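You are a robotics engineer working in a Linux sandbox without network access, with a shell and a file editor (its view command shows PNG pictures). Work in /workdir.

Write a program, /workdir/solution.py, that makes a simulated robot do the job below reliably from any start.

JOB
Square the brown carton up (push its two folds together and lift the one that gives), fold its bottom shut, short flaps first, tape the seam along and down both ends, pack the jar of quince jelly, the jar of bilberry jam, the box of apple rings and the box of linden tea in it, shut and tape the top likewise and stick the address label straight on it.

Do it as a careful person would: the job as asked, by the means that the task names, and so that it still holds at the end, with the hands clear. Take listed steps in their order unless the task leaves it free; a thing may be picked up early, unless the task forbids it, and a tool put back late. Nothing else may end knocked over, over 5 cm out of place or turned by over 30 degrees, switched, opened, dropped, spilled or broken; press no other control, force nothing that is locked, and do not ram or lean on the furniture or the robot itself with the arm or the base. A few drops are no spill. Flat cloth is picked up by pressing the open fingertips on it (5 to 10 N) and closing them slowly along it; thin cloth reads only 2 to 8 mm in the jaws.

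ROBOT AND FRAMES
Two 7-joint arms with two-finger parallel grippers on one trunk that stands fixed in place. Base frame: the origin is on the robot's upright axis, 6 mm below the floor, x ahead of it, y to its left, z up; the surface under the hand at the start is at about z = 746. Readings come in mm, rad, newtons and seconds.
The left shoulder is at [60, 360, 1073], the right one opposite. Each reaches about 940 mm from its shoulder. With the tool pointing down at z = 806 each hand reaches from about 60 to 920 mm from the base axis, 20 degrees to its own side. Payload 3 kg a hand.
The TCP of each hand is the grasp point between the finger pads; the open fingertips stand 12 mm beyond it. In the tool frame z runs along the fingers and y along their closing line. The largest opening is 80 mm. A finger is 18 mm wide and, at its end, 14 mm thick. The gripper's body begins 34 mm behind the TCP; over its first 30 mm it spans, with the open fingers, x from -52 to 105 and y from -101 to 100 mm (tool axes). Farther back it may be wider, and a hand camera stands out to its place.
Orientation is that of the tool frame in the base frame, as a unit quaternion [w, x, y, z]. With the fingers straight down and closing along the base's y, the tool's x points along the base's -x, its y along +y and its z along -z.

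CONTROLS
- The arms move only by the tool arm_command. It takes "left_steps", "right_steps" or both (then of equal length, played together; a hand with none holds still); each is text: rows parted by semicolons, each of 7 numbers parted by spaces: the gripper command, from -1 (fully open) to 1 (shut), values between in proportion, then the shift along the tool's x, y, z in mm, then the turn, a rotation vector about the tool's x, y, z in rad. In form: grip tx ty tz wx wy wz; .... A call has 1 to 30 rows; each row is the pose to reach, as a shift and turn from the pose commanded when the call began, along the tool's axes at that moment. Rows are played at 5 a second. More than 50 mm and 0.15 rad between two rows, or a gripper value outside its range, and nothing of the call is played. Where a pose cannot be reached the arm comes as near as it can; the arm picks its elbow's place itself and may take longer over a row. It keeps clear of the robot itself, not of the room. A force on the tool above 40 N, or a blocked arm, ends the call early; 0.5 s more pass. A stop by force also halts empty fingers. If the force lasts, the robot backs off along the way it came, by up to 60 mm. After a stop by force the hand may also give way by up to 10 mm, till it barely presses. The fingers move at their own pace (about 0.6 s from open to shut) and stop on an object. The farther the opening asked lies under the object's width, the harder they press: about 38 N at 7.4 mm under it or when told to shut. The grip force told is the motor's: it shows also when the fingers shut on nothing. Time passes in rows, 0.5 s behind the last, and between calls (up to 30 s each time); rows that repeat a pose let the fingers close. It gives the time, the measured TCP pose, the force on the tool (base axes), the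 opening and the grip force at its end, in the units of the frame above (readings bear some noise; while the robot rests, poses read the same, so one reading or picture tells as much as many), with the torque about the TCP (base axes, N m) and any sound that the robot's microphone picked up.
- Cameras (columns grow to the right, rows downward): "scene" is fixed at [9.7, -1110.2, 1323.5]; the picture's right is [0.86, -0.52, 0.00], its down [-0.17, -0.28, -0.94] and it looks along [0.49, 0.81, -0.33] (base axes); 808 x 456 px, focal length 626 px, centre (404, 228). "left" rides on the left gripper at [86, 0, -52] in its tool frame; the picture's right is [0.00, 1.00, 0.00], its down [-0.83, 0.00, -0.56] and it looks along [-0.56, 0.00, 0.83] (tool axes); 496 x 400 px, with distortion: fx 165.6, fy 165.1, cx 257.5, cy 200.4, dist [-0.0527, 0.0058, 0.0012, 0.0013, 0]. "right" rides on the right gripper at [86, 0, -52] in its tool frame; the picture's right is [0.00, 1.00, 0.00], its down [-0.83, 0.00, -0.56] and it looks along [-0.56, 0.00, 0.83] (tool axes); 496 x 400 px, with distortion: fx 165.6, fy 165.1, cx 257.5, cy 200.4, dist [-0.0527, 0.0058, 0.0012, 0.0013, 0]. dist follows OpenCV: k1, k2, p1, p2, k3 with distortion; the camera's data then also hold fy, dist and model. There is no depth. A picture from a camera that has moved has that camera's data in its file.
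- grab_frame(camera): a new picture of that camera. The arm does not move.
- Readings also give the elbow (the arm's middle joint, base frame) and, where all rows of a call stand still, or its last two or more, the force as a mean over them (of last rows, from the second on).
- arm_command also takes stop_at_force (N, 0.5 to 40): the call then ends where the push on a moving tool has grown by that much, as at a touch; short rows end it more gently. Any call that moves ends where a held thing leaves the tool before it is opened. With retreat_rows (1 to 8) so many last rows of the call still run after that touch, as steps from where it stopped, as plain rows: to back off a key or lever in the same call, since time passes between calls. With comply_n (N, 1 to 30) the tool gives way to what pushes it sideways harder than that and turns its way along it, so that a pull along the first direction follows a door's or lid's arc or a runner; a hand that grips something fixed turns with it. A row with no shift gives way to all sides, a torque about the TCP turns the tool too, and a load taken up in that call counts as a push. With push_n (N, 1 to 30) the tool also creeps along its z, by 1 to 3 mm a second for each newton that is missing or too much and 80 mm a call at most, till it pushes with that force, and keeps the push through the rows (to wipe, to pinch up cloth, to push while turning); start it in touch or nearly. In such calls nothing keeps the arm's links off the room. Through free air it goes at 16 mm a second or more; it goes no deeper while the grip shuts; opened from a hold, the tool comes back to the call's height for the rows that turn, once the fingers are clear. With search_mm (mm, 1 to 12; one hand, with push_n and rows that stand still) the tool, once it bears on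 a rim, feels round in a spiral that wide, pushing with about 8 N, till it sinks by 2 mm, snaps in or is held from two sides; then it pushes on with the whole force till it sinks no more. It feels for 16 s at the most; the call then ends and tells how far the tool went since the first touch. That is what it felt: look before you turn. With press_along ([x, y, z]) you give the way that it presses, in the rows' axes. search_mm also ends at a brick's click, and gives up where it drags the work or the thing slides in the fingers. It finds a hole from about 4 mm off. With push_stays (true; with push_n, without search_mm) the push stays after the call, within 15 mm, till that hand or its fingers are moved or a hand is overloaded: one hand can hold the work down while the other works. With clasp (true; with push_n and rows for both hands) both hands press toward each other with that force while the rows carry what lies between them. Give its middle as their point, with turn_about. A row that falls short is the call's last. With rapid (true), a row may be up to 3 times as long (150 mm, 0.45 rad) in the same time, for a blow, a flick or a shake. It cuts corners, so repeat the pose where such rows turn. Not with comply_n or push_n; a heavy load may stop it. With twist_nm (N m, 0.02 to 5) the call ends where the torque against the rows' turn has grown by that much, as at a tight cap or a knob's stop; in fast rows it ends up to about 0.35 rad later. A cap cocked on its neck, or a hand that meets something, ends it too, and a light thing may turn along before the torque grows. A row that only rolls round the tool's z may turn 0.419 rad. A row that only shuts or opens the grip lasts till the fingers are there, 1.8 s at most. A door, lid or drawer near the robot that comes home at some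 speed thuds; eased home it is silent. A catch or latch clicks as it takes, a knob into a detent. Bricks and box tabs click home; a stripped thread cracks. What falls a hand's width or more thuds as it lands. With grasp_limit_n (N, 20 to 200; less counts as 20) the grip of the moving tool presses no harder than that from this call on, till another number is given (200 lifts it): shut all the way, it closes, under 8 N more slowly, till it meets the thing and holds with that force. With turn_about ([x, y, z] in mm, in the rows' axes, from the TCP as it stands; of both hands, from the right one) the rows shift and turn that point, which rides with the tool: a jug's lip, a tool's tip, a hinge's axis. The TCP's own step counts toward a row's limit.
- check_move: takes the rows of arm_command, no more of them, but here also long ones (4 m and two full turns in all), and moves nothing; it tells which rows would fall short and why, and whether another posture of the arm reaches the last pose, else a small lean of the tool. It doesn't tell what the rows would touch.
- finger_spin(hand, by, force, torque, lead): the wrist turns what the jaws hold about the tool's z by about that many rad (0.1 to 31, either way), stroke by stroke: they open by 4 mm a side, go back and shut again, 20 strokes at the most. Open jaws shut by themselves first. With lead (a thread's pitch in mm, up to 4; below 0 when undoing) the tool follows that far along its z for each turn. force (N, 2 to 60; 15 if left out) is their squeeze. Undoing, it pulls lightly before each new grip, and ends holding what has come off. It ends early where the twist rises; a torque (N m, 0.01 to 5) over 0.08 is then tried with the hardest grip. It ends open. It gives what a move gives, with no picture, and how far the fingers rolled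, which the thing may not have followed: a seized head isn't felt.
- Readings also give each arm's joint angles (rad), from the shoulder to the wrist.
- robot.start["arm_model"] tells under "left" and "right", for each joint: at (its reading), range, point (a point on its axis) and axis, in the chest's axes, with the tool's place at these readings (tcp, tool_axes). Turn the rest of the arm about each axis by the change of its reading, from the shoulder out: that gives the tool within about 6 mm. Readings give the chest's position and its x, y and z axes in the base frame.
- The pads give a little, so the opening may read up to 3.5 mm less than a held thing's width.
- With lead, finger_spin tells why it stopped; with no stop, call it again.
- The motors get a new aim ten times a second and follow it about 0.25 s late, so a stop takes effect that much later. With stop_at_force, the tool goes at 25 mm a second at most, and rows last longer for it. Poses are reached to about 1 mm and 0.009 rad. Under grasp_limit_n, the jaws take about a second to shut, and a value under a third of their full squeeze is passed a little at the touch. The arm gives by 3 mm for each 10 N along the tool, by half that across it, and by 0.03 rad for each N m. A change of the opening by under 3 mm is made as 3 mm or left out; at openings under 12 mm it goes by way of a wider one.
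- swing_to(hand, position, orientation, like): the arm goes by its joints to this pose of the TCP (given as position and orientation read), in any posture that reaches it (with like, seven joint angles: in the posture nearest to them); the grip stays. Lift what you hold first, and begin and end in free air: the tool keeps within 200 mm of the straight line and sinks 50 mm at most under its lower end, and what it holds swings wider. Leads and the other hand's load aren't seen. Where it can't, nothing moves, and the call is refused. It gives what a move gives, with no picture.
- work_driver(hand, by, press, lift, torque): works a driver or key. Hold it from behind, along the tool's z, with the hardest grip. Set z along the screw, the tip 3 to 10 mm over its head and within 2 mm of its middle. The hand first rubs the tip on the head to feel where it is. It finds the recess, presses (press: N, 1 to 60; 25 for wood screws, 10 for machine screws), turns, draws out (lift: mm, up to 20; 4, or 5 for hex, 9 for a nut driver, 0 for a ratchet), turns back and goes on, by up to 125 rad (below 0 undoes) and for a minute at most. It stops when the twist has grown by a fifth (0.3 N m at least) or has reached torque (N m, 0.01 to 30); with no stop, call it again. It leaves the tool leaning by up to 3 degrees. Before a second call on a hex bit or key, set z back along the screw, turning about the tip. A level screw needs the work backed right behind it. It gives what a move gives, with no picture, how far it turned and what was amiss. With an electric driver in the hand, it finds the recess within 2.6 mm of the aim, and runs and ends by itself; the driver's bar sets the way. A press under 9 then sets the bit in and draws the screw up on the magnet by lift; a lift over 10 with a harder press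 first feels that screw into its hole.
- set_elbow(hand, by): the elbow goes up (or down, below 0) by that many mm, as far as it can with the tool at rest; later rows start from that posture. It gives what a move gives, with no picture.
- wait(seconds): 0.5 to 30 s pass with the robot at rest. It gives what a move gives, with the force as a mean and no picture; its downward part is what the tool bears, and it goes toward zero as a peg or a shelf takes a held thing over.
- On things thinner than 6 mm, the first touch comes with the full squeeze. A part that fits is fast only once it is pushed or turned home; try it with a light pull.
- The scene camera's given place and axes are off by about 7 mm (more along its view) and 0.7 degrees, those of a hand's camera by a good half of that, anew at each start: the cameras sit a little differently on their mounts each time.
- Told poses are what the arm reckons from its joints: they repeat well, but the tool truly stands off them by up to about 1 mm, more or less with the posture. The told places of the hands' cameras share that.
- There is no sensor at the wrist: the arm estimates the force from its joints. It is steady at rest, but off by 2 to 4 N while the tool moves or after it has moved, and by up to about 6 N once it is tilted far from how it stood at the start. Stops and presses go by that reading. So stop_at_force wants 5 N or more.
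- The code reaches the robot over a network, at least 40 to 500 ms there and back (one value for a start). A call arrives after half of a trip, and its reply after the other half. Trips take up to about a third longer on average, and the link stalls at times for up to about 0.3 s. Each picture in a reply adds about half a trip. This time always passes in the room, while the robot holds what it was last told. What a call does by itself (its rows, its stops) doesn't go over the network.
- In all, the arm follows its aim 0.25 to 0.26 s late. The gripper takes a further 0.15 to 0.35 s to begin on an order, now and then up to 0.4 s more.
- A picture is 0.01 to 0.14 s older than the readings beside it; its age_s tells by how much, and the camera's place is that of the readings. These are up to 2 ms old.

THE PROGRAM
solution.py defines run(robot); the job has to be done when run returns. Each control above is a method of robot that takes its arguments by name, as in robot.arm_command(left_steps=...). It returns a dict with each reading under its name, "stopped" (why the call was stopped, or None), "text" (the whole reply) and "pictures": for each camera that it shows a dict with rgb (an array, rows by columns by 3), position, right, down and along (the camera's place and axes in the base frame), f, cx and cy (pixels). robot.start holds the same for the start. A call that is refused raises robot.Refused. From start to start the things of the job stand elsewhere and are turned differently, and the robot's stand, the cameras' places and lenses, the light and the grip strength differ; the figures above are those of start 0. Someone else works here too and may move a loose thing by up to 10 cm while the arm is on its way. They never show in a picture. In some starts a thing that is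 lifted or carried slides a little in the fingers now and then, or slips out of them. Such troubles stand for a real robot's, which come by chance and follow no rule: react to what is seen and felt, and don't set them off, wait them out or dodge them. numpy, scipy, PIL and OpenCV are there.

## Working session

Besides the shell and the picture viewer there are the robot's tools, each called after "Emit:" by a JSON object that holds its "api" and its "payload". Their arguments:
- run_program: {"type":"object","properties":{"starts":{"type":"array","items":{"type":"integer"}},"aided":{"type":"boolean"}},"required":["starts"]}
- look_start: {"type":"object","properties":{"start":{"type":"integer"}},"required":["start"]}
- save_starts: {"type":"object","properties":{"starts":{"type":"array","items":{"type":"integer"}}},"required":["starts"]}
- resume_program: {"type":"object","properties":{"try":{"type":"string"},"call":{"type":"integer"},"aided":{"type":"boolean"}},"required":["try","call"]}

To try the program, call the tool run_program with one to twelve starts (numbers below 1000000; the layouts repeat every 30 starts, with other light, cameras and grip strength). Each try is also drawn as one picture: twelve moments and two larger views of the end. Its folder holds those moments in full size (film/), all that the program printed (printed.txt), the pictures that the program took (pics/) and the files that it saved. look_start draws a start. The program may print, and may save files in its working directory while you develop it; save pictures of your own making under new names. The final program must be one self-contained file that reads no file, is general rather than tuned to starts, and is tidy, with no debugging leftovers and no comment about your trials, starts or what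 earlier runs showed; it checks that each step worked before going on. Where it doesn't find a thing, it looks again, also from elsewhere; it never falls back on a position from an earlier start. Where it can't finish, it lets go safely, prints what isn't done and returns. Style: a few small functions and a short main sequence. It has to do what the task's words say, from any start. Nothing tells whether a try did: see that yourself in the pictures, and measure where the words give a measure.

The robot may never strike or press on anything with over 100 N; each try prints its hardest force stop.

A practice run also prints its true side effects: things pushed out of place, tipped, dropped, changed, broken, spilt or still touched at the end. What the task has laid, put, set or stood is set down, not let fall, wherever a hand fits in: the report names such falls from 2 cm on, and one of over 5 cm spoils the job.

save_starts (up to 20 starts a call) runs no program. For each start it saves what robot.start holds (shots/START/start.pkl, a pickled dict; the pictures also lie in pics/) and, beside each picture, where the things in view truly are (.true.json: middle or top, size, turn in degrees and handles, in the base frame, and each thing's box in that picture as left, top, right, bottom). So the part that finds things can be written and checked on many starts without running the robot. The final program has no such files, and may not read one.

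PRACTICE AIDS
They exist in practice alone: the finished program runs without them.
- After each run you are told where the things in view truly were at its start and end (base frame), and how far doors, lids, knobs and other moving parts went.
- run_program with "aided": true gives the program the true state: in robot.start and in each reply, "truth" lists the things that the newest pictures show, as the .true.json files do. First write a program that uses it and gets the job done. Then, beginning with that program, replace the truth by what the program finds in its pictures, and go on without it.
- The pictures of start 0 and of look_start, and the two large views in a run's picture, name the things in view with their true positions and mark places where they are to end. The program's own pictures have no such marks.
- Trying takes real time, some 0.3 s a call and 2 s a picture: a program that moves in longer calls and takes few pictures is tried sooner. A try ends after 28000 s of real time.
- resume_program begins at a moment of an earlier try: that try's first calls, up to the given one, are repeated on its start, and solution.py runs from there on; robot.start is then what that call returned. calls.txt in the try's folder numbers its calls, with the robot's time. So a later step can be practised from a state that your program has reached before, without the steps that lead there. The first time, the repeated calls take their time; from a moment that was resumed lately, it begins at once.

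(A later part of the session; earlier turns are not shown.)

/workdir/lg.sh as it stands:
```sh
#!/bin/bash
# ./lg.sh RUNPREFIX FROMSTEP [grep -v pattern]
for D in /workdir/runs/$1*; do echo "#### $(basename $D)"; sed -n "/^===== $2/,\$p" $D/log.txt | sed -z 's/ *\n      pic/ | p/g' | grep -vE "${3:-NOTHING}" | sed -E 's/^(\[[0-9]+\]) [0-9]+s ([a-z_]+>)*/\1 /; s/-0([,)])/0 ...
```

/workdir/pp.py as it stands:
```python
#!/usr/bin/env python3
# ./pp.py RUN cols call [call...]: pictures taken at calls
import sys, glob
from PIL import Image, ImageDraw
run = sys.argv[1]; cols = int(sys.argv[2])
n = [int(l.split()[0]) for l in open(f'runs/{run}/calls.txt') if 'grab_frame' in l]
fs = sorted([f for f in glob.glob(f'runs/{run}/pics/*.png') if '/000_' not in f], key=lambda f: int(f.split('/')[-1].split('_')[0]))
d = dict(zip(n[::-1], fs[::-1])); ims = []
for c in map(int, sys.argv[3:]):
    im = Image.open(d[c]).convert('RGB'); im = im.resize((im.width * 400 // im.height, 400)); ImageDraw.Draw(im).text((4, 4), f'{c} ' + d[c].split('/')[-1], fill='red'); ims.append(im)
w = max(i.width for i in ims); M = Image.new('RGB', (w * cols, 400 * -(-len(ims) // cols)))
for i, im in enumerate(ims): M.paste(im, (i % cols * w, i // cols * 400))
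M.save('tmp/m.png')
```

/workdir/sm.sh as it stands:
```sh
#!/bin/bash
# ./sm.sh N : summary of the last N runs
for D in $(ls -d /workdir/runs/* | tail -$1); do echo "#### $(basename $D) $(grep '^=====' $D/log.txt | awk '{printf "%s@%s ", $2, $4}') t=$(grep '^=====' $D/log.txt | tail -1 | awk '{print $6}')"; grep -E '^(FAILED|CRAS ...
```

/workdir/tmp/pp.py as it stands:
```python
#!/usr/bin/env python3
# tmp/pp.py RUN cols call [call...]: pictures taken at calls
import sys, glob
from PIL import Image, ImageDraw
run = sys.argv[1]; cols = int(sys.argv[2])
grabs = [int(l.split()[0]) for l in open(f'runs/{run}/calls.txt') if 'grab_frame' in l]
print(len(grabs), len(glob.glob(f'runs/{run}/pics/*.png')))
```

```bash
cd /workdir && ./sm.sh 12
```

```text
#### 094_start100 survey@0 make_room@20 square_up@81 stand_up@120 fold_bottom@138 tape_bottom@176 turn_over@253 pack@292 fold_top@387 tape_top@439 stick_label@513 press_label@572 end@598  t=1215.9
CHECK label 0.74 (7.2,0.2,-2.5) true ['(-1.0)', 0]
CHECK label 0.75 (7.4,0.5,-2.2) true ['(-1.0)', 0]
#### 094_start101 survey@0 make_room@20 square_up@128 stand_up@168 fold_bottom@186 tape_bottom@224 turn_over@298 pack@337 fold_top@432 tape_top@484 stick_label@560 press_label@620 end@647  t=1451.4
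 [45] in_place bilberry jam False (.00,.67) (516.1,-237.4,178.7) true (535,-297,777,125,0)
 [51] in_place bilberry jam False (.20,1.00) (516.1,-237.4,178.7) true (535,-297,777,125,0)
CHECK fallen bilberry jam (0.93,0.31) (52,52,62) (535.3,-297.6,-176.9) true ['(535,-297,777,125,0)']
CHECK label 0.77 (-3.7,0.9,0.8) true ['(1.0)', 0]
CHECK label 0.83 (0.7,1.0,0.6) true ['(1.0)', 0]
#### 094_start57 survey@0 make_room@20 square_up@128 stand_up@167 fold_bottom@185 tape_bottom@223 turn_over@301 pack@340 fold_top@435 tape_top@487 stick_label@563 press_label@622 end@649  t=1357.2
 [45] in_place bilberry jam False (.00,.74) (437.6,-158.4,174.7) true (461,-255,776,93,0)
 [51] in_place bilberry jam False (.21,1.00) (437.6,-158.4,174.7) true (461,-255,776,93,0)
CHECK fallen bilberry jam (0.89,0.39) (52,52,62) (461.1,-255.7,-174.7) true ['(461,-255,776,93,0)']
CHECK label 0.76 (-6.0,-0.0,-0.0) true ['(0.0)', 0]
CHECK label 0.76 (-6.5,-0.4,-0.2) true ['(0.0)', 0]
#### 094_start74 survey@0 make_room@20 square_up@56 stand_up@95 fold_bottom@113 tape_bottom@151 turn_over@227 pack@267 fold_top@362 tape_top@482 stick_label@559 press_label@618 end@645  t=1423.4
[389] press:1182 L(512,32,879) e(0,0,0) F(1,2,1) g0 ## stopped in row 18 (left hand): the force on the tool passed its limit at 47 N (the readings are from after the stop); the commanded pose is now the measured one
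RETRY fold_top: stopped in row 18 (left hand): the force on the tool passed its limit at 47 N (the readings are from after the stop); the commanded pose is now the measured one
[423] press:1182 L(512,31,878) e(0,0,0) F(2,0,0) g10 ## stopped in row 18 (left hand): the force on the tool passed its limit at 49 N (the readings are from after the stop); the commanded pose is now the measured one
RETRY fold_top: stopped in row 18 (left hand): the force on the tool passed its limit at 49 N (the readings are from after the stop); the commanded pose is now the measured one
CHECK label 0.88 (-1.9,5.1,0.3) true ['(0.0)', 0]
CHECK label 0.79 (-2.5,4.3,0.1) true ['(0.0)', 0]
#### 094_start88 survey@0 make_room@20 square_up@74 stand_up@112 fold_bottom@130 tape_bottom@168 turn_over@242 pack@281 fold_top@387 tape_top@439 stick_label@514 press_label@578 end@605  t=1249.6
CHECK label 0.75 (-5.0,2.1,0.2) true ['(1.0)', 0]
CHECK label 0.74 (-3.6,2.6,1.5) true ['(1.0)', 0]
#### 094_start89 survey@0 make_room@20 square_up@125 stand_up@163 fold_bottom@181 tape_bottom@219 turn_over@293 pack@332 fold_top@427 tape_top@479 stick_label@552 press_label@610 end@636  t=1265.2
CHECK fallen apple rings (0.88,0.69,0.49,0.40) (85,52,40) (459.4,-287.6,-10.0) true ['(459,-288,757,-100,0)']
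 [60] in_place apple rings False (.00,.37) (461.1,-288.4,-10.0) true (466,-386,757,-9,0)
 [66] in_place apple rings False (.00,.78) (461.1,-288.4,-10.0) true (466,-386,757,-9,0)
CHECK fallen apple rings (0.86,0.64,0.57,0.36) (85,52,40) (466.4,-386.2,-8.7) true ['(466,-386,757,-99,0)']
CHECK label 0.73 (-6.0,3.7,-1.4) true ['(-1.0)', 0]
CHECK label 0.72 (-6.6,3.3,-1.5) true ['(-1.0)', 0]
#### 094_start94 survey@0 make_room@20 square_up@74 stand_up@111 fold_bottom@129 tape_bottom@167 turn_over@242 pack@281 fold_top@376 tape_top@428 stick_label@505 press_label@564 end@591  t=1337.4
CHECK label 0.75 (7.5,1.0,-2.5) true ['(-1.0)', 0]
CHECK label 0.76 (7.7,1.4,-3.0) true ['(-1.0)', 0]
#### 094_start95 survey@0 make_room@20 square_up@38 stand_up@77 fold_bottom@95 tape_bottom@133 turn_over@209 pack@248 fold_top@350 tape_top@402 stick_label@478 press_label@536 end@562  t=1158.7
CHECK tape 1.0 1.0 0.95
CHECK tape 1.0 1.0 0.95
CHECK label 0.76 (-8.6,2.0,-0.1) true ['(0.0)', 0]
CHECK label 0.74 (-8.4,-0.3,-1.5) true ['(0.0)', 0]
#### 094_start96 survey@0 make_room@20 square_up@135 stand_up@174 fold_bottom@192 tape_bottom@230 turn_over@305 pack@344 fold_top@439 tape_top@491 stick_label@566 press_label@625 end@652  t=1459.8
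 [45] in_place bilberry jam False (.06,.79) (545.7,-266.5,-172.9) true (486,-344,768,-107,0)
 [51] in_place bilberry jam False (.14,.57) (545.7,-266.5,-172.9) true (486,-344,768,-107,0)
CHECK fallen bilberry jam (0.87,0.36) (52,52,62) (485.9,-344.3,-174.5) true ['(486,-344,768,-107,0)']
CHECK label 0.74 (-6.8,4.5,-0.5) true ['(0.0)', 0]
CHECK label 0.69 (-11.8,2.1,0.8) true ['(0.0)', 0]
#### 094_start97 survey@0 make_room@20 square_up@110 stand_up@148 fold_bottom@166 tape_bottom@204 turn_over@277 pack@316 fold_top@411 tape_top@463 stick_label@573 press_label@632 end@659  t=1426.8
 [69] in_place linden tea False (.06,.81) (509.5,382.6,12.6) true (568,348,760,12,0)
CHECK fallen linden tea (0.82,0.70,0.58,0.40) (75,48,36) (568.8,346.7,11.6) true ['(568,348,760,-78,0)']
[499] carry:1050 R(529,-392,867) e(0,0,0) F(2,-1,-1) g0 ## stopped in row 7 (right hand): the held thing left the tool; the commanded pose is now the measured one
CHECK fallen tape gun (0.77,0.19) (306,125,51) (551.9,-364.3,1.7) true ['(553,-364,771,1,0)']
CHECK label 0.76 (3.5,1.0,1.6) true ['(0.0)', 0]
CHECK label 0.75 (1.9,-0.3,1.0) true ['(0.0)', 0]
#### 094_start98 survey@0 make_room@20 square_up@92 stand_up@130 fold_bottom@148 tape_bottom@186 turn_over@261 pack@300 fold_top@395 tape_top@447 stick_label@522 press_label@580 end@606  t=1299.6
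CHECK label 0.74 (-3.4,1.2,-1.4) true ['(0.0)', 1]
CHECK label 0.74 (-3.4,1.1,-1.2) true ['(0.0)', 1]
#### 094_start99 survey@0 make_room@20 square_up@92 stand_up@129 fold_bottom@147 tape_bottom@185 turn_over@258 pack@297 fold_top@435 tape_top@487  t=967.2
RETRY tape_top: the tape gun is not to be seen
 [639] in_place tape gun False (.12,.12) (480.7,-511.9,0.6) true (496,-510,780,22,90)
 [665] in_place tape gun False (.06,.12) (480.7,-511.9,0.6) true None
CHECK fallen tape gun (0.13) (306,125,51) (480.7,-511.9,0.6) true ['(496,-510,780,22,90)']
RETRY tape_top: the tape gun is not to be seen
FAILED tape_top gave up
```

```bash
cd /workdir && W=220 ./lg.sh 094_start99 tape_top 'look|travel|home|swing' | head -70; ./lg.sh 094_start74 fold_top 'look|travel|home|swing' | head -40
```

```text
#### 094_start99
===== tape_top call 487 t 967.2
 [492] see carton True (.62,.59) (516.5,-5.5,-2.3) true lt=88 rt=89 ft=32 bt=35 w=88 c(515.5,-8.0,787.0) yaw-2
[494] slide_shut:1236 L(603,77,947) g0 R(430,-93,949) g0 
 [496] see carton True (.46,.45) (515.9,-7.0,-2.1) true lt=88 rt=89 ft=32 bt=35 w=88 c(516.0,-8.0,787.0) yaw-2
[497] slide_shut:1239 L(563,77,893) g0 R(469,-96,895) g0 
[498] slide_shut:1240 L(548,78,854) e(0,0,2) F(0,2,6) g0 R(484,-96,856) g0 
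[499] creep:542 L(548,78,852) e(0,0,2) F(1,2,6) g0 R(484,-96,854) e(0,0,2) F(-2,1,8) g0 
[500] creep:542 L(548,78,852) e(0,0,4) F(-1,3,10) g0 R(484,-96,853) e(0,0,4) F(-4,1,12) g0 
[501] slide_shut:1242 L(417,88,851) e(0,1,4) F(2,5,9) g0 R(601,53,853) e(1,-2,4) F(-2,-6,9) g0 
[502] slide_shut:1245 L(411,124,911) g0 R(606,17,914) g0 
[503] slide_shut:1246 L(546,184,947) g0 R(468,-47,949) g0 
 [508] see carton True (.69,.72) (508.8,71.8,97.1) true S fb=90 ft=52 bt=52 w=88 c(509.0,71.0,787.0) yaw-83
 [511] see carton True (.62,.62) (509.2,71.1,97.2) true S B ft=52 bt=52 w=88 c(509.0,71.0,787.0) yaw-83
 [516] see tape gun True (.47,.47) (503.9,-491.7,0.4) true (502,-490,764,0,0)
[518] feel:500 R(462,-509,758) g42 
[519] grip:965 R(462,-509,758) g30 
[520] close_in:966 R(478,-509,758) g30 
[521] grip:967 R(478,-509,757) g22 
[522] carry:1050 R(478,-509,857) g22 
[524] gun_grip:1277 R(700,100,1096) g22 
CHECK gun 0.5 [ -1.4 0. 30.8 141.1 -51.5 33.1] 45.1
[526] <lambda>>lay_tape:1294 L(440,62,934) g80 
[527] <lambda>>lay_tape:1295 L(440,62,880) g80 
[528] <lambda>>lay_tape:1296 L(441,61,854) e(1,-1,4) F(0,0,10) g79 
[529] <lambda>>lay_tape>run_gun:1291 R(720,103,955) g22 
[530] <genexpr>>run_gun:1291 R(704,101,955) g22 
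[531] <genexpr>>run_gun:1291 R(703,101,955) g22 
[532] <genexpr>>run_gun:1291 R(701,100,955) e(1,0,1) F(5,1,-6) g22 ## heard: rip
[534] <lambda>>lay_tape>run_gun:1291 R(618,90,1021) e(0,0,4) F(2,0,5) g22 ## heard: rip, rip
[535] <lambda>>lay_tape:1305 L(502,134,878) g80 
[536] <lambda>>lay_tape:1306 L(501,134,854) e(0,0,7) F(-2,1,21) g80 
[538] <lambda>>lay_tape>run_gun:1291 R(304,51,993) e(1,0,2) F(2,0,4) g22 ## heard: rip, rip, rip, rip, rip
[540] <lambda>>lay_tape>run_gun:1291 R(215,39,895) e(0,0,-1) F(1,1,-6) g22 
[541] <lambda>>lay_tape>creep:542 R(215,39,895) e(-1.4,-0.9,-0.1) F(-2,0,-5) g22 
[543] <lambda>>lay_tape>run_gun:1291 R(307,50,957) g22 
[544] <lambda>>lay_tape>run_gun:1291 R(296,50,1051) g22 
[545] <lambda>>lay_tape:1313 L(483,260,972) g80 
[546] <lambda>>lay_tape>run_gun:1291 R(515,77,1092) e(0,0,0) F(2,1,-7) g22 
 q [[-0.073, -0.201, 0.311, 2.567, 0.091, 0.766, -0.496], [0.026, 0.169, -0.239, 2.642, 0.958, 0.117, -1.157]]
 [573] see tape gun False (.06,.11) (480.7,-511.9,0.6) true None
CHECK fallen tape gun (0.11) (306,125,51) (480.7,-511.9,0.6) true ['(496,-510,780,22,90)']
RETRY tape_top: the tape gun is not to be seen
[574] grip:512 L(470,290,1064) g80 
[575] let_go:514 L(470,290,1133) g80 
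[576] grip:512 R(470,-290,1063) g80 
[577] let_go:514 R(469,-290,1133) g80 
 [585] see carton True (.82,.82) (508.6,71.9,96.2) true S fb=90 T w=88 c(510.0,71.0,787.0) yaw-83
 [588] see carton True (.85,.85) (510.3,71.6,97.1) true S B T w=88 c(510.0,71.0,787.0) yaw-83
 [593] see tape gun False (.13,.14) (480.7,-511.9,0.6) true (496,-510,780,22,90)
 [619] see tape gun False (.06,.12) (480.7,-511.9,0.6) true None
CHECK fallen tape gun (0.13) (306,125,51) (480.7,-511.9,0.6) true ['(496,-510,780,22,90)']
RETRY tape_top: the tape gun is not to be seen
[620] grip:512 L(470,290,1064) g80 
[621] let_go:514 L(470,289,1133) g80 
[622] grip:512 R(470,-290,1063) g80 
[623] let_go:514 R(470,-290,1134) g80 
 [631] see carton True (.89,.89) (509.1,71.7,96.6) true S fb=90 T w=88 c(510.0,71.0,787.0) yaw-83
 [634] see carton True (.84,.84) (510.0,71.1,97.3) true S B T w=88 c(510.0,71.0,787.0) yaw-83
 [639] see tape gun False (.12,.12) (480.7,-511.9,0.6) true (496,-510,780,22,90)
 [665] see tape gun False (.06,.12) (480.7,-511.9,0.6) true None
CHECK fallen tape gun (0.13) (306,125,51) (480.7,-511.9,0.6) true ['(496,-510,780,22,90)']
RETRY tape_top: the tape gun is not to be seen
[666] grip:512 L(470,290,1063) g80 
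[667] let_go:514 L(470,290,1134) g80 
[668] grip:512 R(470,-290,1063) g80 
[669] let_go:514 R(470,-290,1133) g80 
FAILED tape_top gave up
END S T w=88 c(510.0,71.0,787.0) yaw-83
#### 094_start74
===== fold_top call 362 t 787.5
 [367] see carton True (.78,.78) (512.7,4.9,-0.7) true w=88 c(511.5,0.0,784.0) yaw-1
 [370] see carton True (.66,.66) (513.7,-3.1,-0.4) true w=88 c(512.0,0.0,784.0) yaw-1
[373] press:1182 R(507,-125,942) g0 
[374] press:1182 R(507,-125,932) g0 
[375] press:1182 R(507,-38,844) g0 
[376] press:1182 R(508,-76,969) g0 
 [381] see carton True (.75,.75) (512.5,-3.1,-0.4) true rt=47 w=88 c(511.5,0.0,784.0) yaw-1
 [384] see carton True (.61,.61) (513.4,-2.9,-0.7) true rt=47 w=88 c(512.0,0.0,784.0) yaw-1
[387] press:1182 L(509,118,941) g0 
[388] press:1182 L(509,119,931) g0 
[389] press:1182 L(512,32,879) g0 ## stopped in row 18 (left hand): the force on the tool passed its limit at 47 N (the readings are from after the stop); the commanded pose is now the measured one
 q [[0.483, 0.461, 0.122, 1.913, 0.066, 1.096, 0.579], [-0.187, -0.407, -0.026, 2.44, -0.012, 1.107, -0.208]]
RETRY fold_top: stopped in row 18 (left hand): the force on the tool passed its limit at 47 N (the readings are from after the stop); the commanded pose is now the measured one
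[390] grip:512 L(512,30,880) e(-1,-2,1) F(2,2,1) g22 
[391] let_go:514 L(535,26,946) g22 
[392] grip:512 R(470,-450,1091) g80 
[393] let_go:514 R(470,-450,1161) g80 
 [401] see carton True (.73,.73) (512.4,-2.5,-0.6) true rt=47 w=88 c(511.5,0.0,784.0) yaw-1
 [404] see carton True (.67,.64) (513.5,-3.1,-0.6) true rt=47 w=88 c(512.0,0.0,784.0) yaw-1
[407] press:1182 R(506,-125,941) g0 
[408] press:1182 R(506,-126,931) g0 
[409] press:1182 R(507,-38,844) g0 
[410] press:1182 R(507,-76,969) g0 
 [415] see carton True (.73,.73) (512.6,-3.1,-0.6) true rt=50 w=88 c(511.5,0.0,784.0) yaw-1
 [418] see carton True (.65,.67) (513.2,-2.8,-0.6) true rt=50 w=88 c(512.0,0.0,784.0) yaw-1
[421] press:1182 L(509,119,941) g0 
[422] press:1182 L(509,120,931) g0 
[423] press:1182 L(512,31,878) g10 ## stopped in row 18 (left hand): the force on the tool passed its limit at 49 N (the readings are from after the stop); the commanded pose is now the measured one
 q [[0.482, 0.464, 0.124, 1.908, 0.068, 1.101, 0.583], [-0.185, -0.407, -0.03, 2.442, -0.012, 1.103, -0.209]]
RETRY fold_top: stopped in row 18 (left hand): the force on the tool passed its limit at 49 N (the readings are from after the stop); the commanded pose is now the measured one
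[424] grip:512 L(512,31,880) e(0,0,2) F(1,2,0) g32 
[425] let_go:514 L(534,26,946) e(0,1,2) F(2,1,0) g32 
[426] grip:512 R(470,-450,1090) g80 
[427] let_go:514 R(470,-450,1161) g80 
 [435] see carton True (.73,.73) (512.6,-2.1,-0.5) true rt=50 w=88 c(511.5,0.0,784.0) yaw-1
 [438] see carton True (.67,.68) (513.5,-2.8,-0.5) true rt=50 w=88 c(512.0,0.0,784.0) yaw-1
[441] press:1182 R(507,-124,941) g0 
[442] press:1182 R(507,-124,930) g0 
```

```bash
cd /workdir && cat src/i_tape.py; cat src/b_shapes.py
```

```text
# ------------------------------------------------------------------ taping

# The roller's way: along the seam, over the top face, and the gun's pitch.
TO_FAR_END = [(165, 80, 88), (150, -50, 100)]
ONTO_SEAM = [(132, -3, 100), (131, 5, 98), (127, 12, 95), (120, 12, 92), (116, 5, 92), (70, 5, 92)]
ALONG_SEAM = [(40, 5, 92), (0, 5, 80), (-50, 4, 60), (-110, 3, 45)]
TO_NEAR_END = [(-120, 4, 40), (-128, 4, 30), (-137, -1, 20), (-139, -12, 12), (-136, -16, 12)]
ON_NEAR_END = (-131.5, -16, 12)
CUT = [(-128, -55, 12), (-130, -55, 25), (-131, -55, 45), (-136, -55, 55), (-140, -55, 65), (-160, -55, 65)]
AWAY = [(-170, 40, 65), (50, 80, 65)]


def gun_grip(bench, top):
    """See from the left hand how the gun lies in the right one. Gives the hand's pose in the gun's frame."""
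    raised = above(bench.arms.aimed['right'], 200)
    bench.travel({'left': top @ shift(-30, 0, 280) @ aim('left', pitch=-40), 'right': raised})
    bench.arms.lead('right', top @ shift(y=-170) @ gun_at(130, 100, 85), top @ gun_at(*TO_FAR_END[0]))
    hand = bench.arms.pose('right')
    pose, quality = fit(GUN_ON_EDGE, bench.look(['left']), hand @ inv(GUN_GRIP) @ turn(X, 90))
    grip = turn(X, 90) @ inv(pose) @ hand
    return grip if quality > .35 else GUN_GRIP


def lay_tape(bench, top):
    """The left hand holds the flaps down while the right one runs the gun up the far end, along and down the near."""
    arms = bench.arms
    grip = gun_grip(bench, top)

    def run_gun(way, **pace):
        arms.heard = ''
        arms.lead('right', *(top @ gun_at(*place, grip) for place in way), **pace)
        return arms.heard
    astride = top @ tips((-70, 0, 0), DOWN)
    arms.lead('left', above(astride, 80))
    arms.lead('left', above(astride, 25), speed=80)
    arms.lead('left', above(astride, -4), speed=25)
    arms.bear(['left'], 4.5)
    top = above(top, (arms.pose('left') - astride)[2, 3])
    run_gun(TO_FAR_END)
    caught = next((along for along in range(133, 116, -2) if 'rip' in run_gun([(along, -50, 100)], speed=15)), None)
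    if not caught:
        raise Failed('the tape does not catch')
    run_gun([(caught, -10, 100), *ONTO_SEAM], speed=20)
    beside = top @ tips((0, 62, -9), aim('left', 40, 90), 9)
    arms.lead('left', above(astride, 40), shift(0, 150, 60) @ astride, above(beside, 30))
    arms.lead('left', beside, speed=25)
    run_gun(ALONG_SEAM, speed=30)
    run_gun(TO_NEAR_END, speed=25, spin=20)
    arms.creep(['right'], top[:3, 0], 2, slack=8)
    top = arms.aimed['right'] @ inv(gun_at(*ON_NEAR_END, grip))
    run_gun(CUT, speed=25, spin=15)
    run_gun(AWAY[:1], speed=100)
    arms.lead('left', above(beside, 35), top @ shift(0, 190, 130) @ aim('left', 0, 45), speed=120)
    run_gun(AWAY[1:])


def look_at_ends(bench):
    """Views of the shut carton from beyond each of its ends."""
    frame = above(bench.at['carton'], size_of(bench, 'carton')[2] + 90)
    hand, views = 'left' if frame[1, 3] > 0 else 'right', []
    for end in (1, -1):
        bench.travel({hand: frame @ level(0, end * 150, 0, -end * 90) @ DOWN}, 200)
        views += bench.look([hand])
    bench.home([hand])
    return views


def is_taped(bench, height):
    """Whether tape, which is redder than the card beside it, shows along the seam and well down both ends."""
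    top, views = above(bench.at['carton'], height + CARD), look_at_ends(bench)

    def contrast(view, strip):
        red, green, _ = np.log(sample(view.smooth, view.project(apply(top, [strip, strip * (5, 1, 1)]))) + 1).T
        return (red - green) @ (1, -1)
    seam = np.maximum(*(contrast(view, grid((-9, 9), range(-110, 111, 10), (0,))) for view in views))
    ends = [contrast(view, grid((-9, 9), (end * 124,), range(-40, -10, 3))) for view, end in zip(views, (1, -1))]
    return all(np.mean(part > .07) > .8 for part in (seam, *ends))


def tape(bench, height):
    """Tape the flaps at a height shut."""
    slide_shut(bench, height, bench.spots['taping'])
    top = above(look_over(bench), height + CARD) @ turn(Z, -90)
    bench.home()
    carry(bench, 'tape gun', lambda held: lay_tape(bench, top))
    bench.locate('carton')
    if not is_taped(bench, height):
        raise Failed('the tape does not cover the seam and both ends')


def tape_bottom(bench):
    tape(bench, BOTTOM_RIM)


def tape_top(bench):
    tape(bench, TOP_RIM)


# ------------------------------------------------------------------ what things look like

# log(R/G), log(G/B) and log brightness, relative to the gripper's white shell
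COLOURS = {'table': (-.21, -.15, -.45), 'card': (.23, .41, -.45), 'gold': (.18, .85, -.3), 'white': (0, .03, .1),
           'green': (-.2, .42, -.35), 'black': (-.05, -.04, -1.3), 'blue': (-.48, -.44, -.6), 'tape': (.42, .74, -.5),
           'glare': (.02, .47, .32)}
BROWN, GOLD = ('card', 'tape'), ('gold', 'glare')

HALF_LENGTH, HALF_WIDTH, WALL, FLAP, CARD = 120, 85, 101, 86.5, 4
BOTTOM_RIM, TOP_RIM = FLAP + WALL, CARD + WALL  # heights of the upper hinges, with the bottom up or the top up


class Part:
    """A convex piece of a thing, in a frame that stands on the table."""

    def __init__(self, colours, corners):
        self.colours, self.corners = colours, corners
        self.faces = np.unique(ConvexHull(corners).equations.round(3), axis=0)

    def distance(self, points):
        return (points @ self.faces[:, :3].T + self.faces[:, 3]).max(-1)


def block(colours, depth, width, low, high):
    return Part(colours, grid((-depth / 2, depth / 2), (-width / 2, width / 2), (low, high)))


def posed(parts, pose):
    return [Part(part.colours, apply(pose, part.corners)) for part in parts]


def jar(lid, filling=()):
    return [Part((), disc(0, 0, 26, 0, 48)), Part(filling, disc(0, 0, 23, 4, 42)), Part(lid, disc(0, 0, 22, 52, 62))]


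def box(colours, depth, width, height):
    return [block(colours, depth, width, 0, height), block(('white',), .76 * depth, .66 * width, height - 1, height)]


def skewed(part, across, angle):
    """The carton's shape where it stands out of square by an angle."""
    lever = (part.corners - part.corners.mean(0)) @ across
    return [Part(part.colours, part.corners - np.outer(lever, Y) * sin(angle))]


HANDLE = Part(('blue',), grid((-153, -20), (-27.5, -5.5), (14, 44)))
ROLL, HUB = Part(BROWN, disc(38, 9.5, 53, 5, 53)), Part(('blue',), disc(38, 9.5, 37, 53, 55))
NOSE = Part(('black', *BROWN), disc(142.5, -51.5, 11, 4, 54))
SIDE_PLATE = Part(('white',), np.array([(x, y, z) for x, y in ((-39, -31), (-39, 21), (63, 22), (143, -45), (137, -56))
                                        for z in (0, 3)]))
SHAPES = {
    'feeder': [block((), 114, 76, 0, 75), Part(('black',), grid((-33, 85), (-60, 60), (0, 72))),
               block(('white',), 114, 76, 74, 75)],
    'tape gun': [HANDLE, ROLL, HUB, NOSE],
    'leaflet': [Part(('white',), np.vstack([grid((0, 3), (-210, 210), (0,)), grid((182,), (-210, 210), (265,))]))],
    'apple rings': box(('green',), 85, 52, 40),
    'linden tea': box((*GOLD, 'card'), 75, 48, 36),
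    'quince jelly': jar(GOLD),
    'bilberry jam': jar(('white',)),
}
FLAT = [Part(BROWN, np.vstack([grid((-134, 134), (202,), (0, 8)), grid((-137, 137), (33, -205.5), (0, 13))]))]
TUBE = [skewed(block(BROWN, 274, 246, 0, 178), Z, angle) for angle in range(0, 16, 3)]
ON_FLAPS = [skewed(block(BROWN, 177, 244, 0, 273), X, angle) for angle in range(0, 16, 3)]
BOTTOM_UP = skewed(block(BROWN, 177, 246, 0, BOTTOM_RIM + 1), X, 2)
OPEN = skewed(block(BROWN, 177, 246, 0, 189), X, -2)
TOP_UP = skewed(block(BROWN, 177, 246, 0, TOP_RIM + 1), X, -2)
LABEL = [block(('white',), 114, 76, -1, 0)]
GUN_ON_EDGE = posed(SHAPES['tape gun'], turn(X, -90))
LEAFLET_FOOT = [Part(('white',), grid((0, 30), (-210, 210), (0, 1)))]
FORMS = [TUBE, ON_FLAPS]
BOXES, JARS = ('apple rings', 'linden tea'), ('quince jelly', 'bilberry jam')
GOODS, FIXED = BOXES + JARS, ('feeder', 'tape gun', 'leaflet')
ON_SIDE = shift(-31, 0, 26) @ turn(Y, 90)
UPSIDE_DOWN = shift(z=27) @ turn(Y, -4) @ turn(X, 180) @ shift(z=-29)
TUMBLED = {
    'apple rings': [[block(('green', 'white'), a, b, 0, c)] for a, b, c in ((85, 52, 40), (85, 40, 52), (52, 40, 85))],
    'linden tea': [[block((*GOLD, 'white'), a, b, 0, c)] for a, b, c in ((75, 48, 36), (75, 36, 48), (48, 36, 75))],
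    'quince jelly': [posed(jar(GOLD, ('white', *BROWN)), ON_SIDE)],
    'bilberry jam': [posed(jar(('white',), ('white', 'black')), ON_SIDE)],
    'tape gun': [posed([HANDLE, ROLL, NOSE, SIDE_PLATE], UPSIDE_DOWN)],
}


def hand_parts(gap):
    """The corners of the fingers, the body, the camera and the wrist, in the tool's frame."""
    fingers = [np.vstack([grid((-9, 9), (s * gap / 2, s * (gap / 2 + 14)), (12,)),
                          grid((-11, 11), (s * gap / 2, s * (gap / 2 + 26)), (-14, -34))]) for s in (1, -1)]
    return fingers + [grid((-32, 32), (-101, 101), (-34, -100)), grid((-52, -32), (-35, 35), (-40, -100)),
                      grid((66, 105), (-20, 20), (-34, -72)), grid((-50, 50), (-50, 50), (-100, -260))]
```

```bash
cd /workdir && cat src/g_plan.py
```

```text
# ------------------------------------------------------------------ where to work

# The places (x, y, yaw) of the carton at which the arms can do each part of the work, and the ideal one.
# For taping they lie on an arc about the right shoulder, where neither the wrist nor the elbow comes to its end.
PLACES = {'squaring': ([(x, y, yaw) for x, y, yaw in grid(range(435, 631, 15), range(-80, 141, 15), range(-18, 19, 3))
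                        if x - max(6 * yaw, -3 * yaw) > 430], (530, 50, 0)),
          'folding': (grid(range(440, 601, 10), range(-90, 61, 10), (0,)), (510, 0, 0)),
          'taping': ([(60 + r * cos(a), r * sin(a) - 360, a + 54) for r in range(620, 671, 10) for a in range(34, 58)],
                     (510, 90, 99))}


def filled(corners, spacing):
    """Points that fill the box round some corners."""
    return grid(*(np.linspace(low, high, int((high - low) / spacing) + 2)
                  for low, high in zip(corners.min(0), corners.max(0))))


def hand_cloud(poses, gap=80, spacing=35):
    points = np.vstack([filled(part, spacing) for part in hand_parts(gap)])
    return np.vstack([apply(pose, points) for pose in poses])


def thinned(*clouds):
    points = np.vstack(clouds)
    return points[np.unique((points / 30).round(), axis=0, return_index=True)[1]]


def spaces():
    """The space that each part of the work takes up, as points in the carton's frame."""
    squaring = [*both(fold_side).values(), fold_push('left', 92), flap_tuck(80), *both(clasp, 105, -45, 25).values()]
    folding = [pose for poses in (both(clasp, 104, -180, 25), both(clasp, 86, 0, 25),
                                  both(long_pinch, 70, frame=shift(z=WALL))) for pose in poses.values()]
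    labelling = [turn(Z, 90) @ above(LABEL_PLACE, 18) @ label_pinch(tilt=9)]
    taping = [level(0, 0, TOP_RIM + CARD, -90) @ gun_at(*place) for place in (TO_FAR_END[-1], CUT[0], CUT[-1])]
    gun = apply(inv(GUN_GRIP), np.vstack([part.corners for part in SHAPES['tape gun']]))
    return {'squaring': thinned(apply(inv(FLAT_TO_TUBE), filled(FLAT[0].corners, 30)), hand_cloud(squaring)),
            'folding': thinned(*(disc(0, 0, r, 10, 100) for r in (50, 100, 152)), hand_cloud(folding + labelling)),
            'taping': thinned(filled(TOP_UP[0].corners, 30), *(apply(pose, gun) for pose in taping), hand_cloud(taping))}


def choose_spot(bench, space, places, ideal):
    """The place near the ideal one that keeps a space clear of what stays put, with the carton well on the table."""
    def cost(place):
        spot = level(*place[:2], bench.top, place[2])
        room = bench.room(apply(spot, space), FIXED).min()
        tight = max(0, 25 - room) + 3 * max(0, 8 - room) + 2 * max(0, 115 - bench.inset(spot[:3, 3]))
        return tight + norm(np.subtract(place, ideal) * (1, 1, 6)) / 12
    x, y, yaw = min(places, key=cost)
    return level(x, y, bench.top, yaw)


def slide_path(bench, start, goal):
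    """Poses that take the flat carton to a goal, by the way that keeps it farthest from what stays put."""
    sheet = filled(FLAT[0].corners, 30)[::2]
    spin = wrap(yaw_of(goal) - yaw_of(start))

    def path(x, y, part):
        via = shift(x, y) @ start @ turn(Z, part * spin)
        return [between(a, b, t) for a, b in ((start, via), (via, goal)) for t in np.linspace(1 / 6, 1, 6)]

    def cost(poses):
        room = bench.room(np.array([apply(pose, sheet) for pose in poses]), FIXED).min(1)
        middles = np.array([start, *poses])[:, :3, 3]
        return (np.sum(np.maximum(0, 20 - room) ** 2) + np.sum(np.maximum(0, 100 - bench.inset(middles)) ** 2)
                + norm(np.diff(middles, axis=0), axis=1).sum())
    return min((path(*via) for via in grid(range(-120, 81, 40), range(-120, 121, 40), (0, .5))), key=cost)


def plan(bench):
    """Choose where to square, fold and tape the carton. Gives the points that have to be clear for that."""
    space = spaces()
    bench.spots = {work: choose_spot(bench, space[work], *PLACES[work]) for work in space}
    start = bench.at['carton']
    path = [start] + slide_path(bench, start, bench.spots['squaring'] @ inv(FLAT_TO_TUBE))
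    return np.vstack([*(apply(bench.spots[work], space[work]) for work in space),
                      thinned(*(apply(pose, filled(FLAT[0].corners, 30)) for pose in path)),
                      hand_cloud([bench.at['tape gun'] @ GUN_GRIP])])


# ------------------------------------------------------------------ carrying the goods


def size_of(bench, name):
    return np.ptp(np.vstack([part.corners for part in bench.shapes[name]]), axis=0)


def width_of(bench, name):
    """How wide a thing is where it is gripped."""
    return 22 if name == 'tape gun' else 44 if name in JARS else size_of(bench, name)[1]


def grip_room(bench, name, grip):
    """The least distance of the open hand at a grip from any other thing, the table or a wall beside it."""
    points = hand_cloud([grip, above(grip, 60)], width_of(bench, name) + 20, 20)
    sideways = bench.inset(points * Y + bench.table.corners.mean(0) * X)
    return np.min([bench.room(points, set(bench.at) - {name}), points[:, 2] - bench.top + 8, sideways + 80])


def grip_cost(bench, name, grip):
    """Near zero for a grip that is easy to reach, shuts level and leaves room to every other thing."""
    hand, room = bench.hand_for[name], grip_room(bench, name, grip)
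    return (max(strain(hand, grip), strain(hand, grip @ DRAWN_BACK)) + abs(twist_of(hand, grip) - 20) / 90
            + 50 * abs(grip[2, 1]) + max(0, 15 - room) + 10 * max(0, 7 - room))


def grips_on(bench, name):
    """The grips on the gun's handle, on a jar's lid or across a box. A lying or hemmed-in jar is taken aslant."""
    if name == 'tape gun':
        grips = [UPSIDE_DOWN @ grip for grip in BEHIND_PLATE] if bench.overturned(name) else [shift(4) @ GUN_GRIP]
    elif bench.overturned(name):
        grips = ON_LYING_LID
    else:
        yaws = range(0, 360, 15 if name in JARS else 180)
        grips = [level(0, 0, size_of(bench, name)[2] - 5, yaw) @ DOWN for yaw in yaws]
    if name in JARS and all(grip_room(bench, name, bench.at[name] @ grip) < 4 for grip in grips):
        to_foot = shift(-40 if bench.overturned(name) else 0)
        grips = [to_foot @ grip @ turn(Y, tilt) for grip in grips for tilt in (-44, -22, 22, 44)]
    return [eased(bench.hand_for[name], bench.at[name] @ grip) for grip in grips]


def choose_grip(bench, name):
    return min(grips_on(bench, name), key=lambda grip: grip_cost(bench, name, grip))


def drag_clear(bench, name, grip):
    """Drag a thing under the shut fingertips to where there is room for a grip."""
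    arms, hand, start = bench.arms, bench.hand_for[name], bench.at[name]
    body = apply(start, filled(bench.shapes[name][0].corners, 25))

    def cost(way):
        room = bench.room(body + np.linspace(way / 6, way, 6)[:, None], set(bench.at) - {name}).min(1)
        tight = np.maximum(0, 6 - room).sum() + max(0, 50 - bench.inset(start[:3, 3] + way))
        return 5 * tight + grip_cost(bench, name, shift(*way) @ grip) + norm(way) / 10
    way = shift(*min(grid(range(-140, 141, 20), range(-140, 141, 20), (0,)), key=cost))
    press = min((start @ tips((0, 0, size_of(bench, name)[2]), turn(Z, yaw) @ DOWN) for yaw in range(0, 360, 30)),
                key=lambda pose: grip_cost(bench, name, pose))
    arms.opening[hand] = 0
    bench.travel({hand: above(press, 12)}, 150)
    arms.lead(hand, press, speed=10)
    press = arms.bear([hand], 2.5)[hand]
    arms.feel(hand, way @ press)
    arms.lead(hand, above(way @ press, 60), speed=50)
    bench.at[name] = way @ start


def close_in(bench, name):
    """Come down round a thing and shut the fingers; the gun's handle is slid along till its roll bears on them."""
    arms, hand, width = bench.arms, bench.hand_for[name], width_of(bench, name)
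    back = shift(*bench.at[name][:3, 0] * (0 if name in GOODS else -16))
    arms.opening[hand] = width + 20
    bench.travel({hand: above(back @ choose_grip(bench, name), 45)}, 130)
    if name in GOODS and not bench.in_place(name, bench.look([hand]), within=6):
        raise Blocked(f'the {name} has moved')
    grip = min(grips_on(bench, name), key=lambda pose: apart(pose, arms.aimed[hand]))
    arms.feel(hand, back @ grip)
    if name not in GOODS:
        arms.grip([hand], width + 8)
        arms.lead(hand, grip, speed=25)
    arms.grip([hand], 0, 20 if name in GOODS else 200)
    if not -5 < arms.gap(hand) - width < (10 if name in JARS else 5):
        raise Blocked(f'the {name} is not between the fingers')
    return grip


def take(bench, name):
    """Grip a thing, wherever it has got to meanwhile. Gives the grip."""
    arms, hand = bench.arms, bench.hand_for[name]
    for _ in range(6):
        arms.opening[hand] = 80
        bench.approach(name, lambda: {hand: above(choose_grip(bench, name), 85)})
        grip = choose_grip(bench, name)
        try:
            if name not in BOXES or grip_room(bench, name, grip) > 4:
                return close_in(bench, name)
            drag_clear(bench, name, grip)
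        except Blocked:
            arms.let_go([hand])
            bench.locate(name)
    raise Failed(f'the {name} could not be gripped')


def set_down(bench, name, held, place, hand):
    """Stand a held thing on the table and let go of it."""
    grip = place @ inv(held)
    bench.travel({hand: above(grip, 40)})
    bench.arms.feel(hand, grip, 20)
    bench.arms.let_go([hand])
    bench.at[name] = place


def parking_place(bench, name, held):
    """A place for a held thing near by, well on the table and out of the way."""
    start = bench.at[name]
    places = grid(range(280, 960, 20), SIDE[bench.hand_for[name]] * np.arange(0, 700, 20), (bench.top,))
    others, inset = bench.room(places + Z * 10, set(bench.at) - {name}), bench.inset(places)
    reach = norm((places - SHOULDERS[bench.hand_for[name]])[:, :2], axis=1)
    cost = (4 * np.maximum(0, 75 - KDTree(bench.busy).query(places + Z * 45)[0]) + np.maximum(0, 85 - others)
            + 4 * np.maximum(0, 40 - inset) + np.maximum(0, 150 - inset) / 4 + np.maximum(0, reach - 720)
            + norm(places - start[:3, 3], axis=1) / 30)
    options = [(cost[i] + abs(spin) / 40, level(*places[i], yaw_of(start) + spin))
               for i in np.argsort(cost)[:80:2] for spin in range(-180, 180, 30)]
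    grips = [inv(held), ON_LYING_LID[0]] if bench.overturned(name) else [inv(held)]
    return min(options, key=lambda one: one[0] + 2 * sum(grip_cost(bench, name, one[1] @ grip) for grip in grips))[1]


def turn_gun_over(bench, held):
    """Pass the overturned gun to the left hand, which takes it from the other side and lays it down."""
    arms, name = bench.arms, 'tape gun'
    space = thinned(*(filled(part.corners, 30) for part in SHAPES[name]), hand_cloud([SECOND_GRIP]))

    def cost(place):
        room = bench.room(apply(place, space), set(bench.at) - {name}).min()
        return strain('left', place @ SECOND_GRIP) - min(room, bench.inset(place[:3, 3]) - 40)
    places = grid(range(400, 701, 30), range(-330, -119, 30), (bench.top,), range(-20, 101, 20))
    place = min((level(*place) for place in places), key=cost)
    hanging = shift(*place[:2, 3], bench.top + 260) @ turn(Y, 90) @ turn(X, -90)
    bench.travel({'right': hanging @ inv(held), 'left': hanging @ SECOND_GRIP @ shift(z=-90)})
    arms.lead('left', hanging @ SECOND_GRIP, speed=50)
    arms.grip(['left'], 0)
    if abs(arms.gap('left') - width_of(bench, name)) > 5:
        arms.let_go(['left'])
        raise Failed('the left hand has missed the gun')
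    arms.let_go(['right'])
    bench.shapes[name] = SHAPES[name]
    arms.lead('right', shift(y=-150) @ arms.aimed['right'])
    bench.home(['right'], 560)
    set_down(bench, name, inv(SECOND_GRIP), place, 'left')
    bench.home(['left'])


def carry(bench, name, use=None):
    """Pick a thing up for use(held), with held its pose in the hand, or else to set it aside. The gun is put back.

    What slips is fetched again, and what had to be taken askew is set down for a fresh grip before it is used.
    """
    arms, hand, origin = bench.arms, bench.hand_for[name], None
    for _ in range(7):
        grip = take(bench, name)
        held = inv(grip) @ bench.at[name]
        origin = bench.at[name] if origin is None else origin
        try:
            arms.lead(hand, above(grip, 100), speed=100)
            if bench.overturned(name) and name not in JARS:
                turn_gun_over(bench, held @ UPSIDE_DOWN)
                continue
            if bench.overturned(name):
                if inv(held)[0, 3] > 0:
                    bench.shapes[name], held = SHAPES[name], held @ ON_SIDE
            elif use and name not in GOODS:
                use(held)
                use = None
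            elif use and held[2, 2] < -cos(3):
                return use(held)
            set_down(bench, name, held, parking_place(bench, name, held) if name in GOODS else origin, hand)
            if not use:
                return
        except Slipped:
            arms.opening = dict.fromkeys(SIDE, 80)
            bench.at[name] = level(*arms.pose(hand)[:2, 3], bench.top, yaw_of(arms.pose(hand) @ held))
            bench.find_lost(name)
        except Failed:
            bench.home()
            set_down(bench, name, held, origin, hand)
            raise
    raise Failed(f'the {name} keeps slipping')


def make_room(bench):
    """Set aside the goods that stand where the work is to be done, or nearly out of reach."""
    bench.busy = plan(bench)
    for name in sorted(GOODS, key=lambda name: -size_of(bench, name)[2]):
        if bench.room(bench.busy, [name]).min() < 18 or stretch(bench.hand_for[name], choose_grip(bench, name)) > 680:
            bench.home()
            carry(bench, name)
            bench.locate(name)
```

```bash
cd /workdir && W=260 ./lg.sh 094_start99 tape_top | sed -n '/^\[546\]/,/^\[553\]/p'; ./pp.py 094_start99 3 552 593 | tail -1; ls runs/094_start99/film | head -20
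```

```text
[546] <lambda>>lay_tape>run_gun:1291 R(515,77,1092) e(0,0,0) F(2,1,-7) g22 
[547] travel:993 R(481,-512,846) g0 ## heard: thud | stopped in row 22 (right hand): the held thing left the tool; the commanded pose is now the measured one
 q [[-0.073, -0.201, 0.311, 2.567, 0.091, 0.766, -0.496], [0.026, 0.169, -0.239, 2.642, 0.958, 0.117, -1.157]]
 [573] see tape gun False (.06,.11) (480.7,-511.9,0.6) true None
CHECK fallen tape gun (0.11) (306,125,51) (480.7,-511.9,0.6) true ['(496,-510,780,22,90)']
RETRY tape_top: the tape gun is not to be seen
[574] grip:512 L(470,290,1064) g80 
[575] let_go:514 L(470,290,1133) g80 
[576] grip:512 R(470,-290,1063) g80 
[577] let_go:514 R(469,-290,1133) g80 
 [585] see carton True (.82,.82) (508.6,71.9,96.2) true S fb=90 T w=88 c(510.0,71.0,787.0) yaw-83
[586] travel:1161 L(509,272,989) g80 R(508,-128,989) g80 
 [588] see carton True (.85,.85) (510.3,71.6,97.1) true S B T w=88 c(510.0,71.0,787.0) yaw-83
[592] travel:978 R(455,-530,843) g80 
 [593] see tape gun False (.13,.14) (480.7,-511.9,0.6) true (496,-510,780,22,90)
 [619] see tape gun False (.06,.12) (480.7,-511.9,0.6) true None
CHECK fallen tape gun (0.13) (306,125,51) (480.7,-511.9,0.6) true ['(496,-510,780,22,90)']
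RETRY tape_top: the tape gun is not to be seen
[620] grip:512 L(470,290,1064) g80 
[621] let_go:514 L(470,289,1133) g80 
[622] grip:512 R(470,-290,1063) g80 
[623] let_go:514 R(470,-290,1134) g80 
 [631] see carton True (.89,.89) (509.1,71.7,96.6) true S fb=90 T w=88 c(510.0,71.0,787.0) yaw-83
[632] travel:1161 L(509,272,989) g80 R(509,-128,989) g80 
 [634] see carton True (.84,.84) (510.0,71.1,97.3) true S B T w=88 c(510.0,71.0,787.0) yaw-83
[638] travel:978 R(456,-529,843) g80 
 [639] see tape gun False (.12,.12) (480.7,-511.9,0.6) true (496,-510,780,22,90)
 [665] see tape gun False (.06,.12) (480.7,-511.9,0.6) true None
CHECK fallen tape gun (0.13) (306,125,51) (480.7,-511.9,0.6) true ['(496,-510,780,22,90)']
RETRY tape_top: the tape gun is not to be seen
[666] grip:512 L(470,290,1063) g80 
[667] let_go:514 L(470,290,1134) g80 
[668] grip:512 R(470,-290,1063) g80 
[669] let_go:514 R(470,-290,1133) g80 
FAILED tape_top gave up
END S T w=88 c(510.0,71.0,787.0) yaw-83
00_0s.png
01_66s.png
02_104s.png
03_152s.png
04_218s.png
05_306s.png
06_483s.png
07_671s.png
08_880s.png
09_1033s.png
10_1209s.png
11_1276s.png
```

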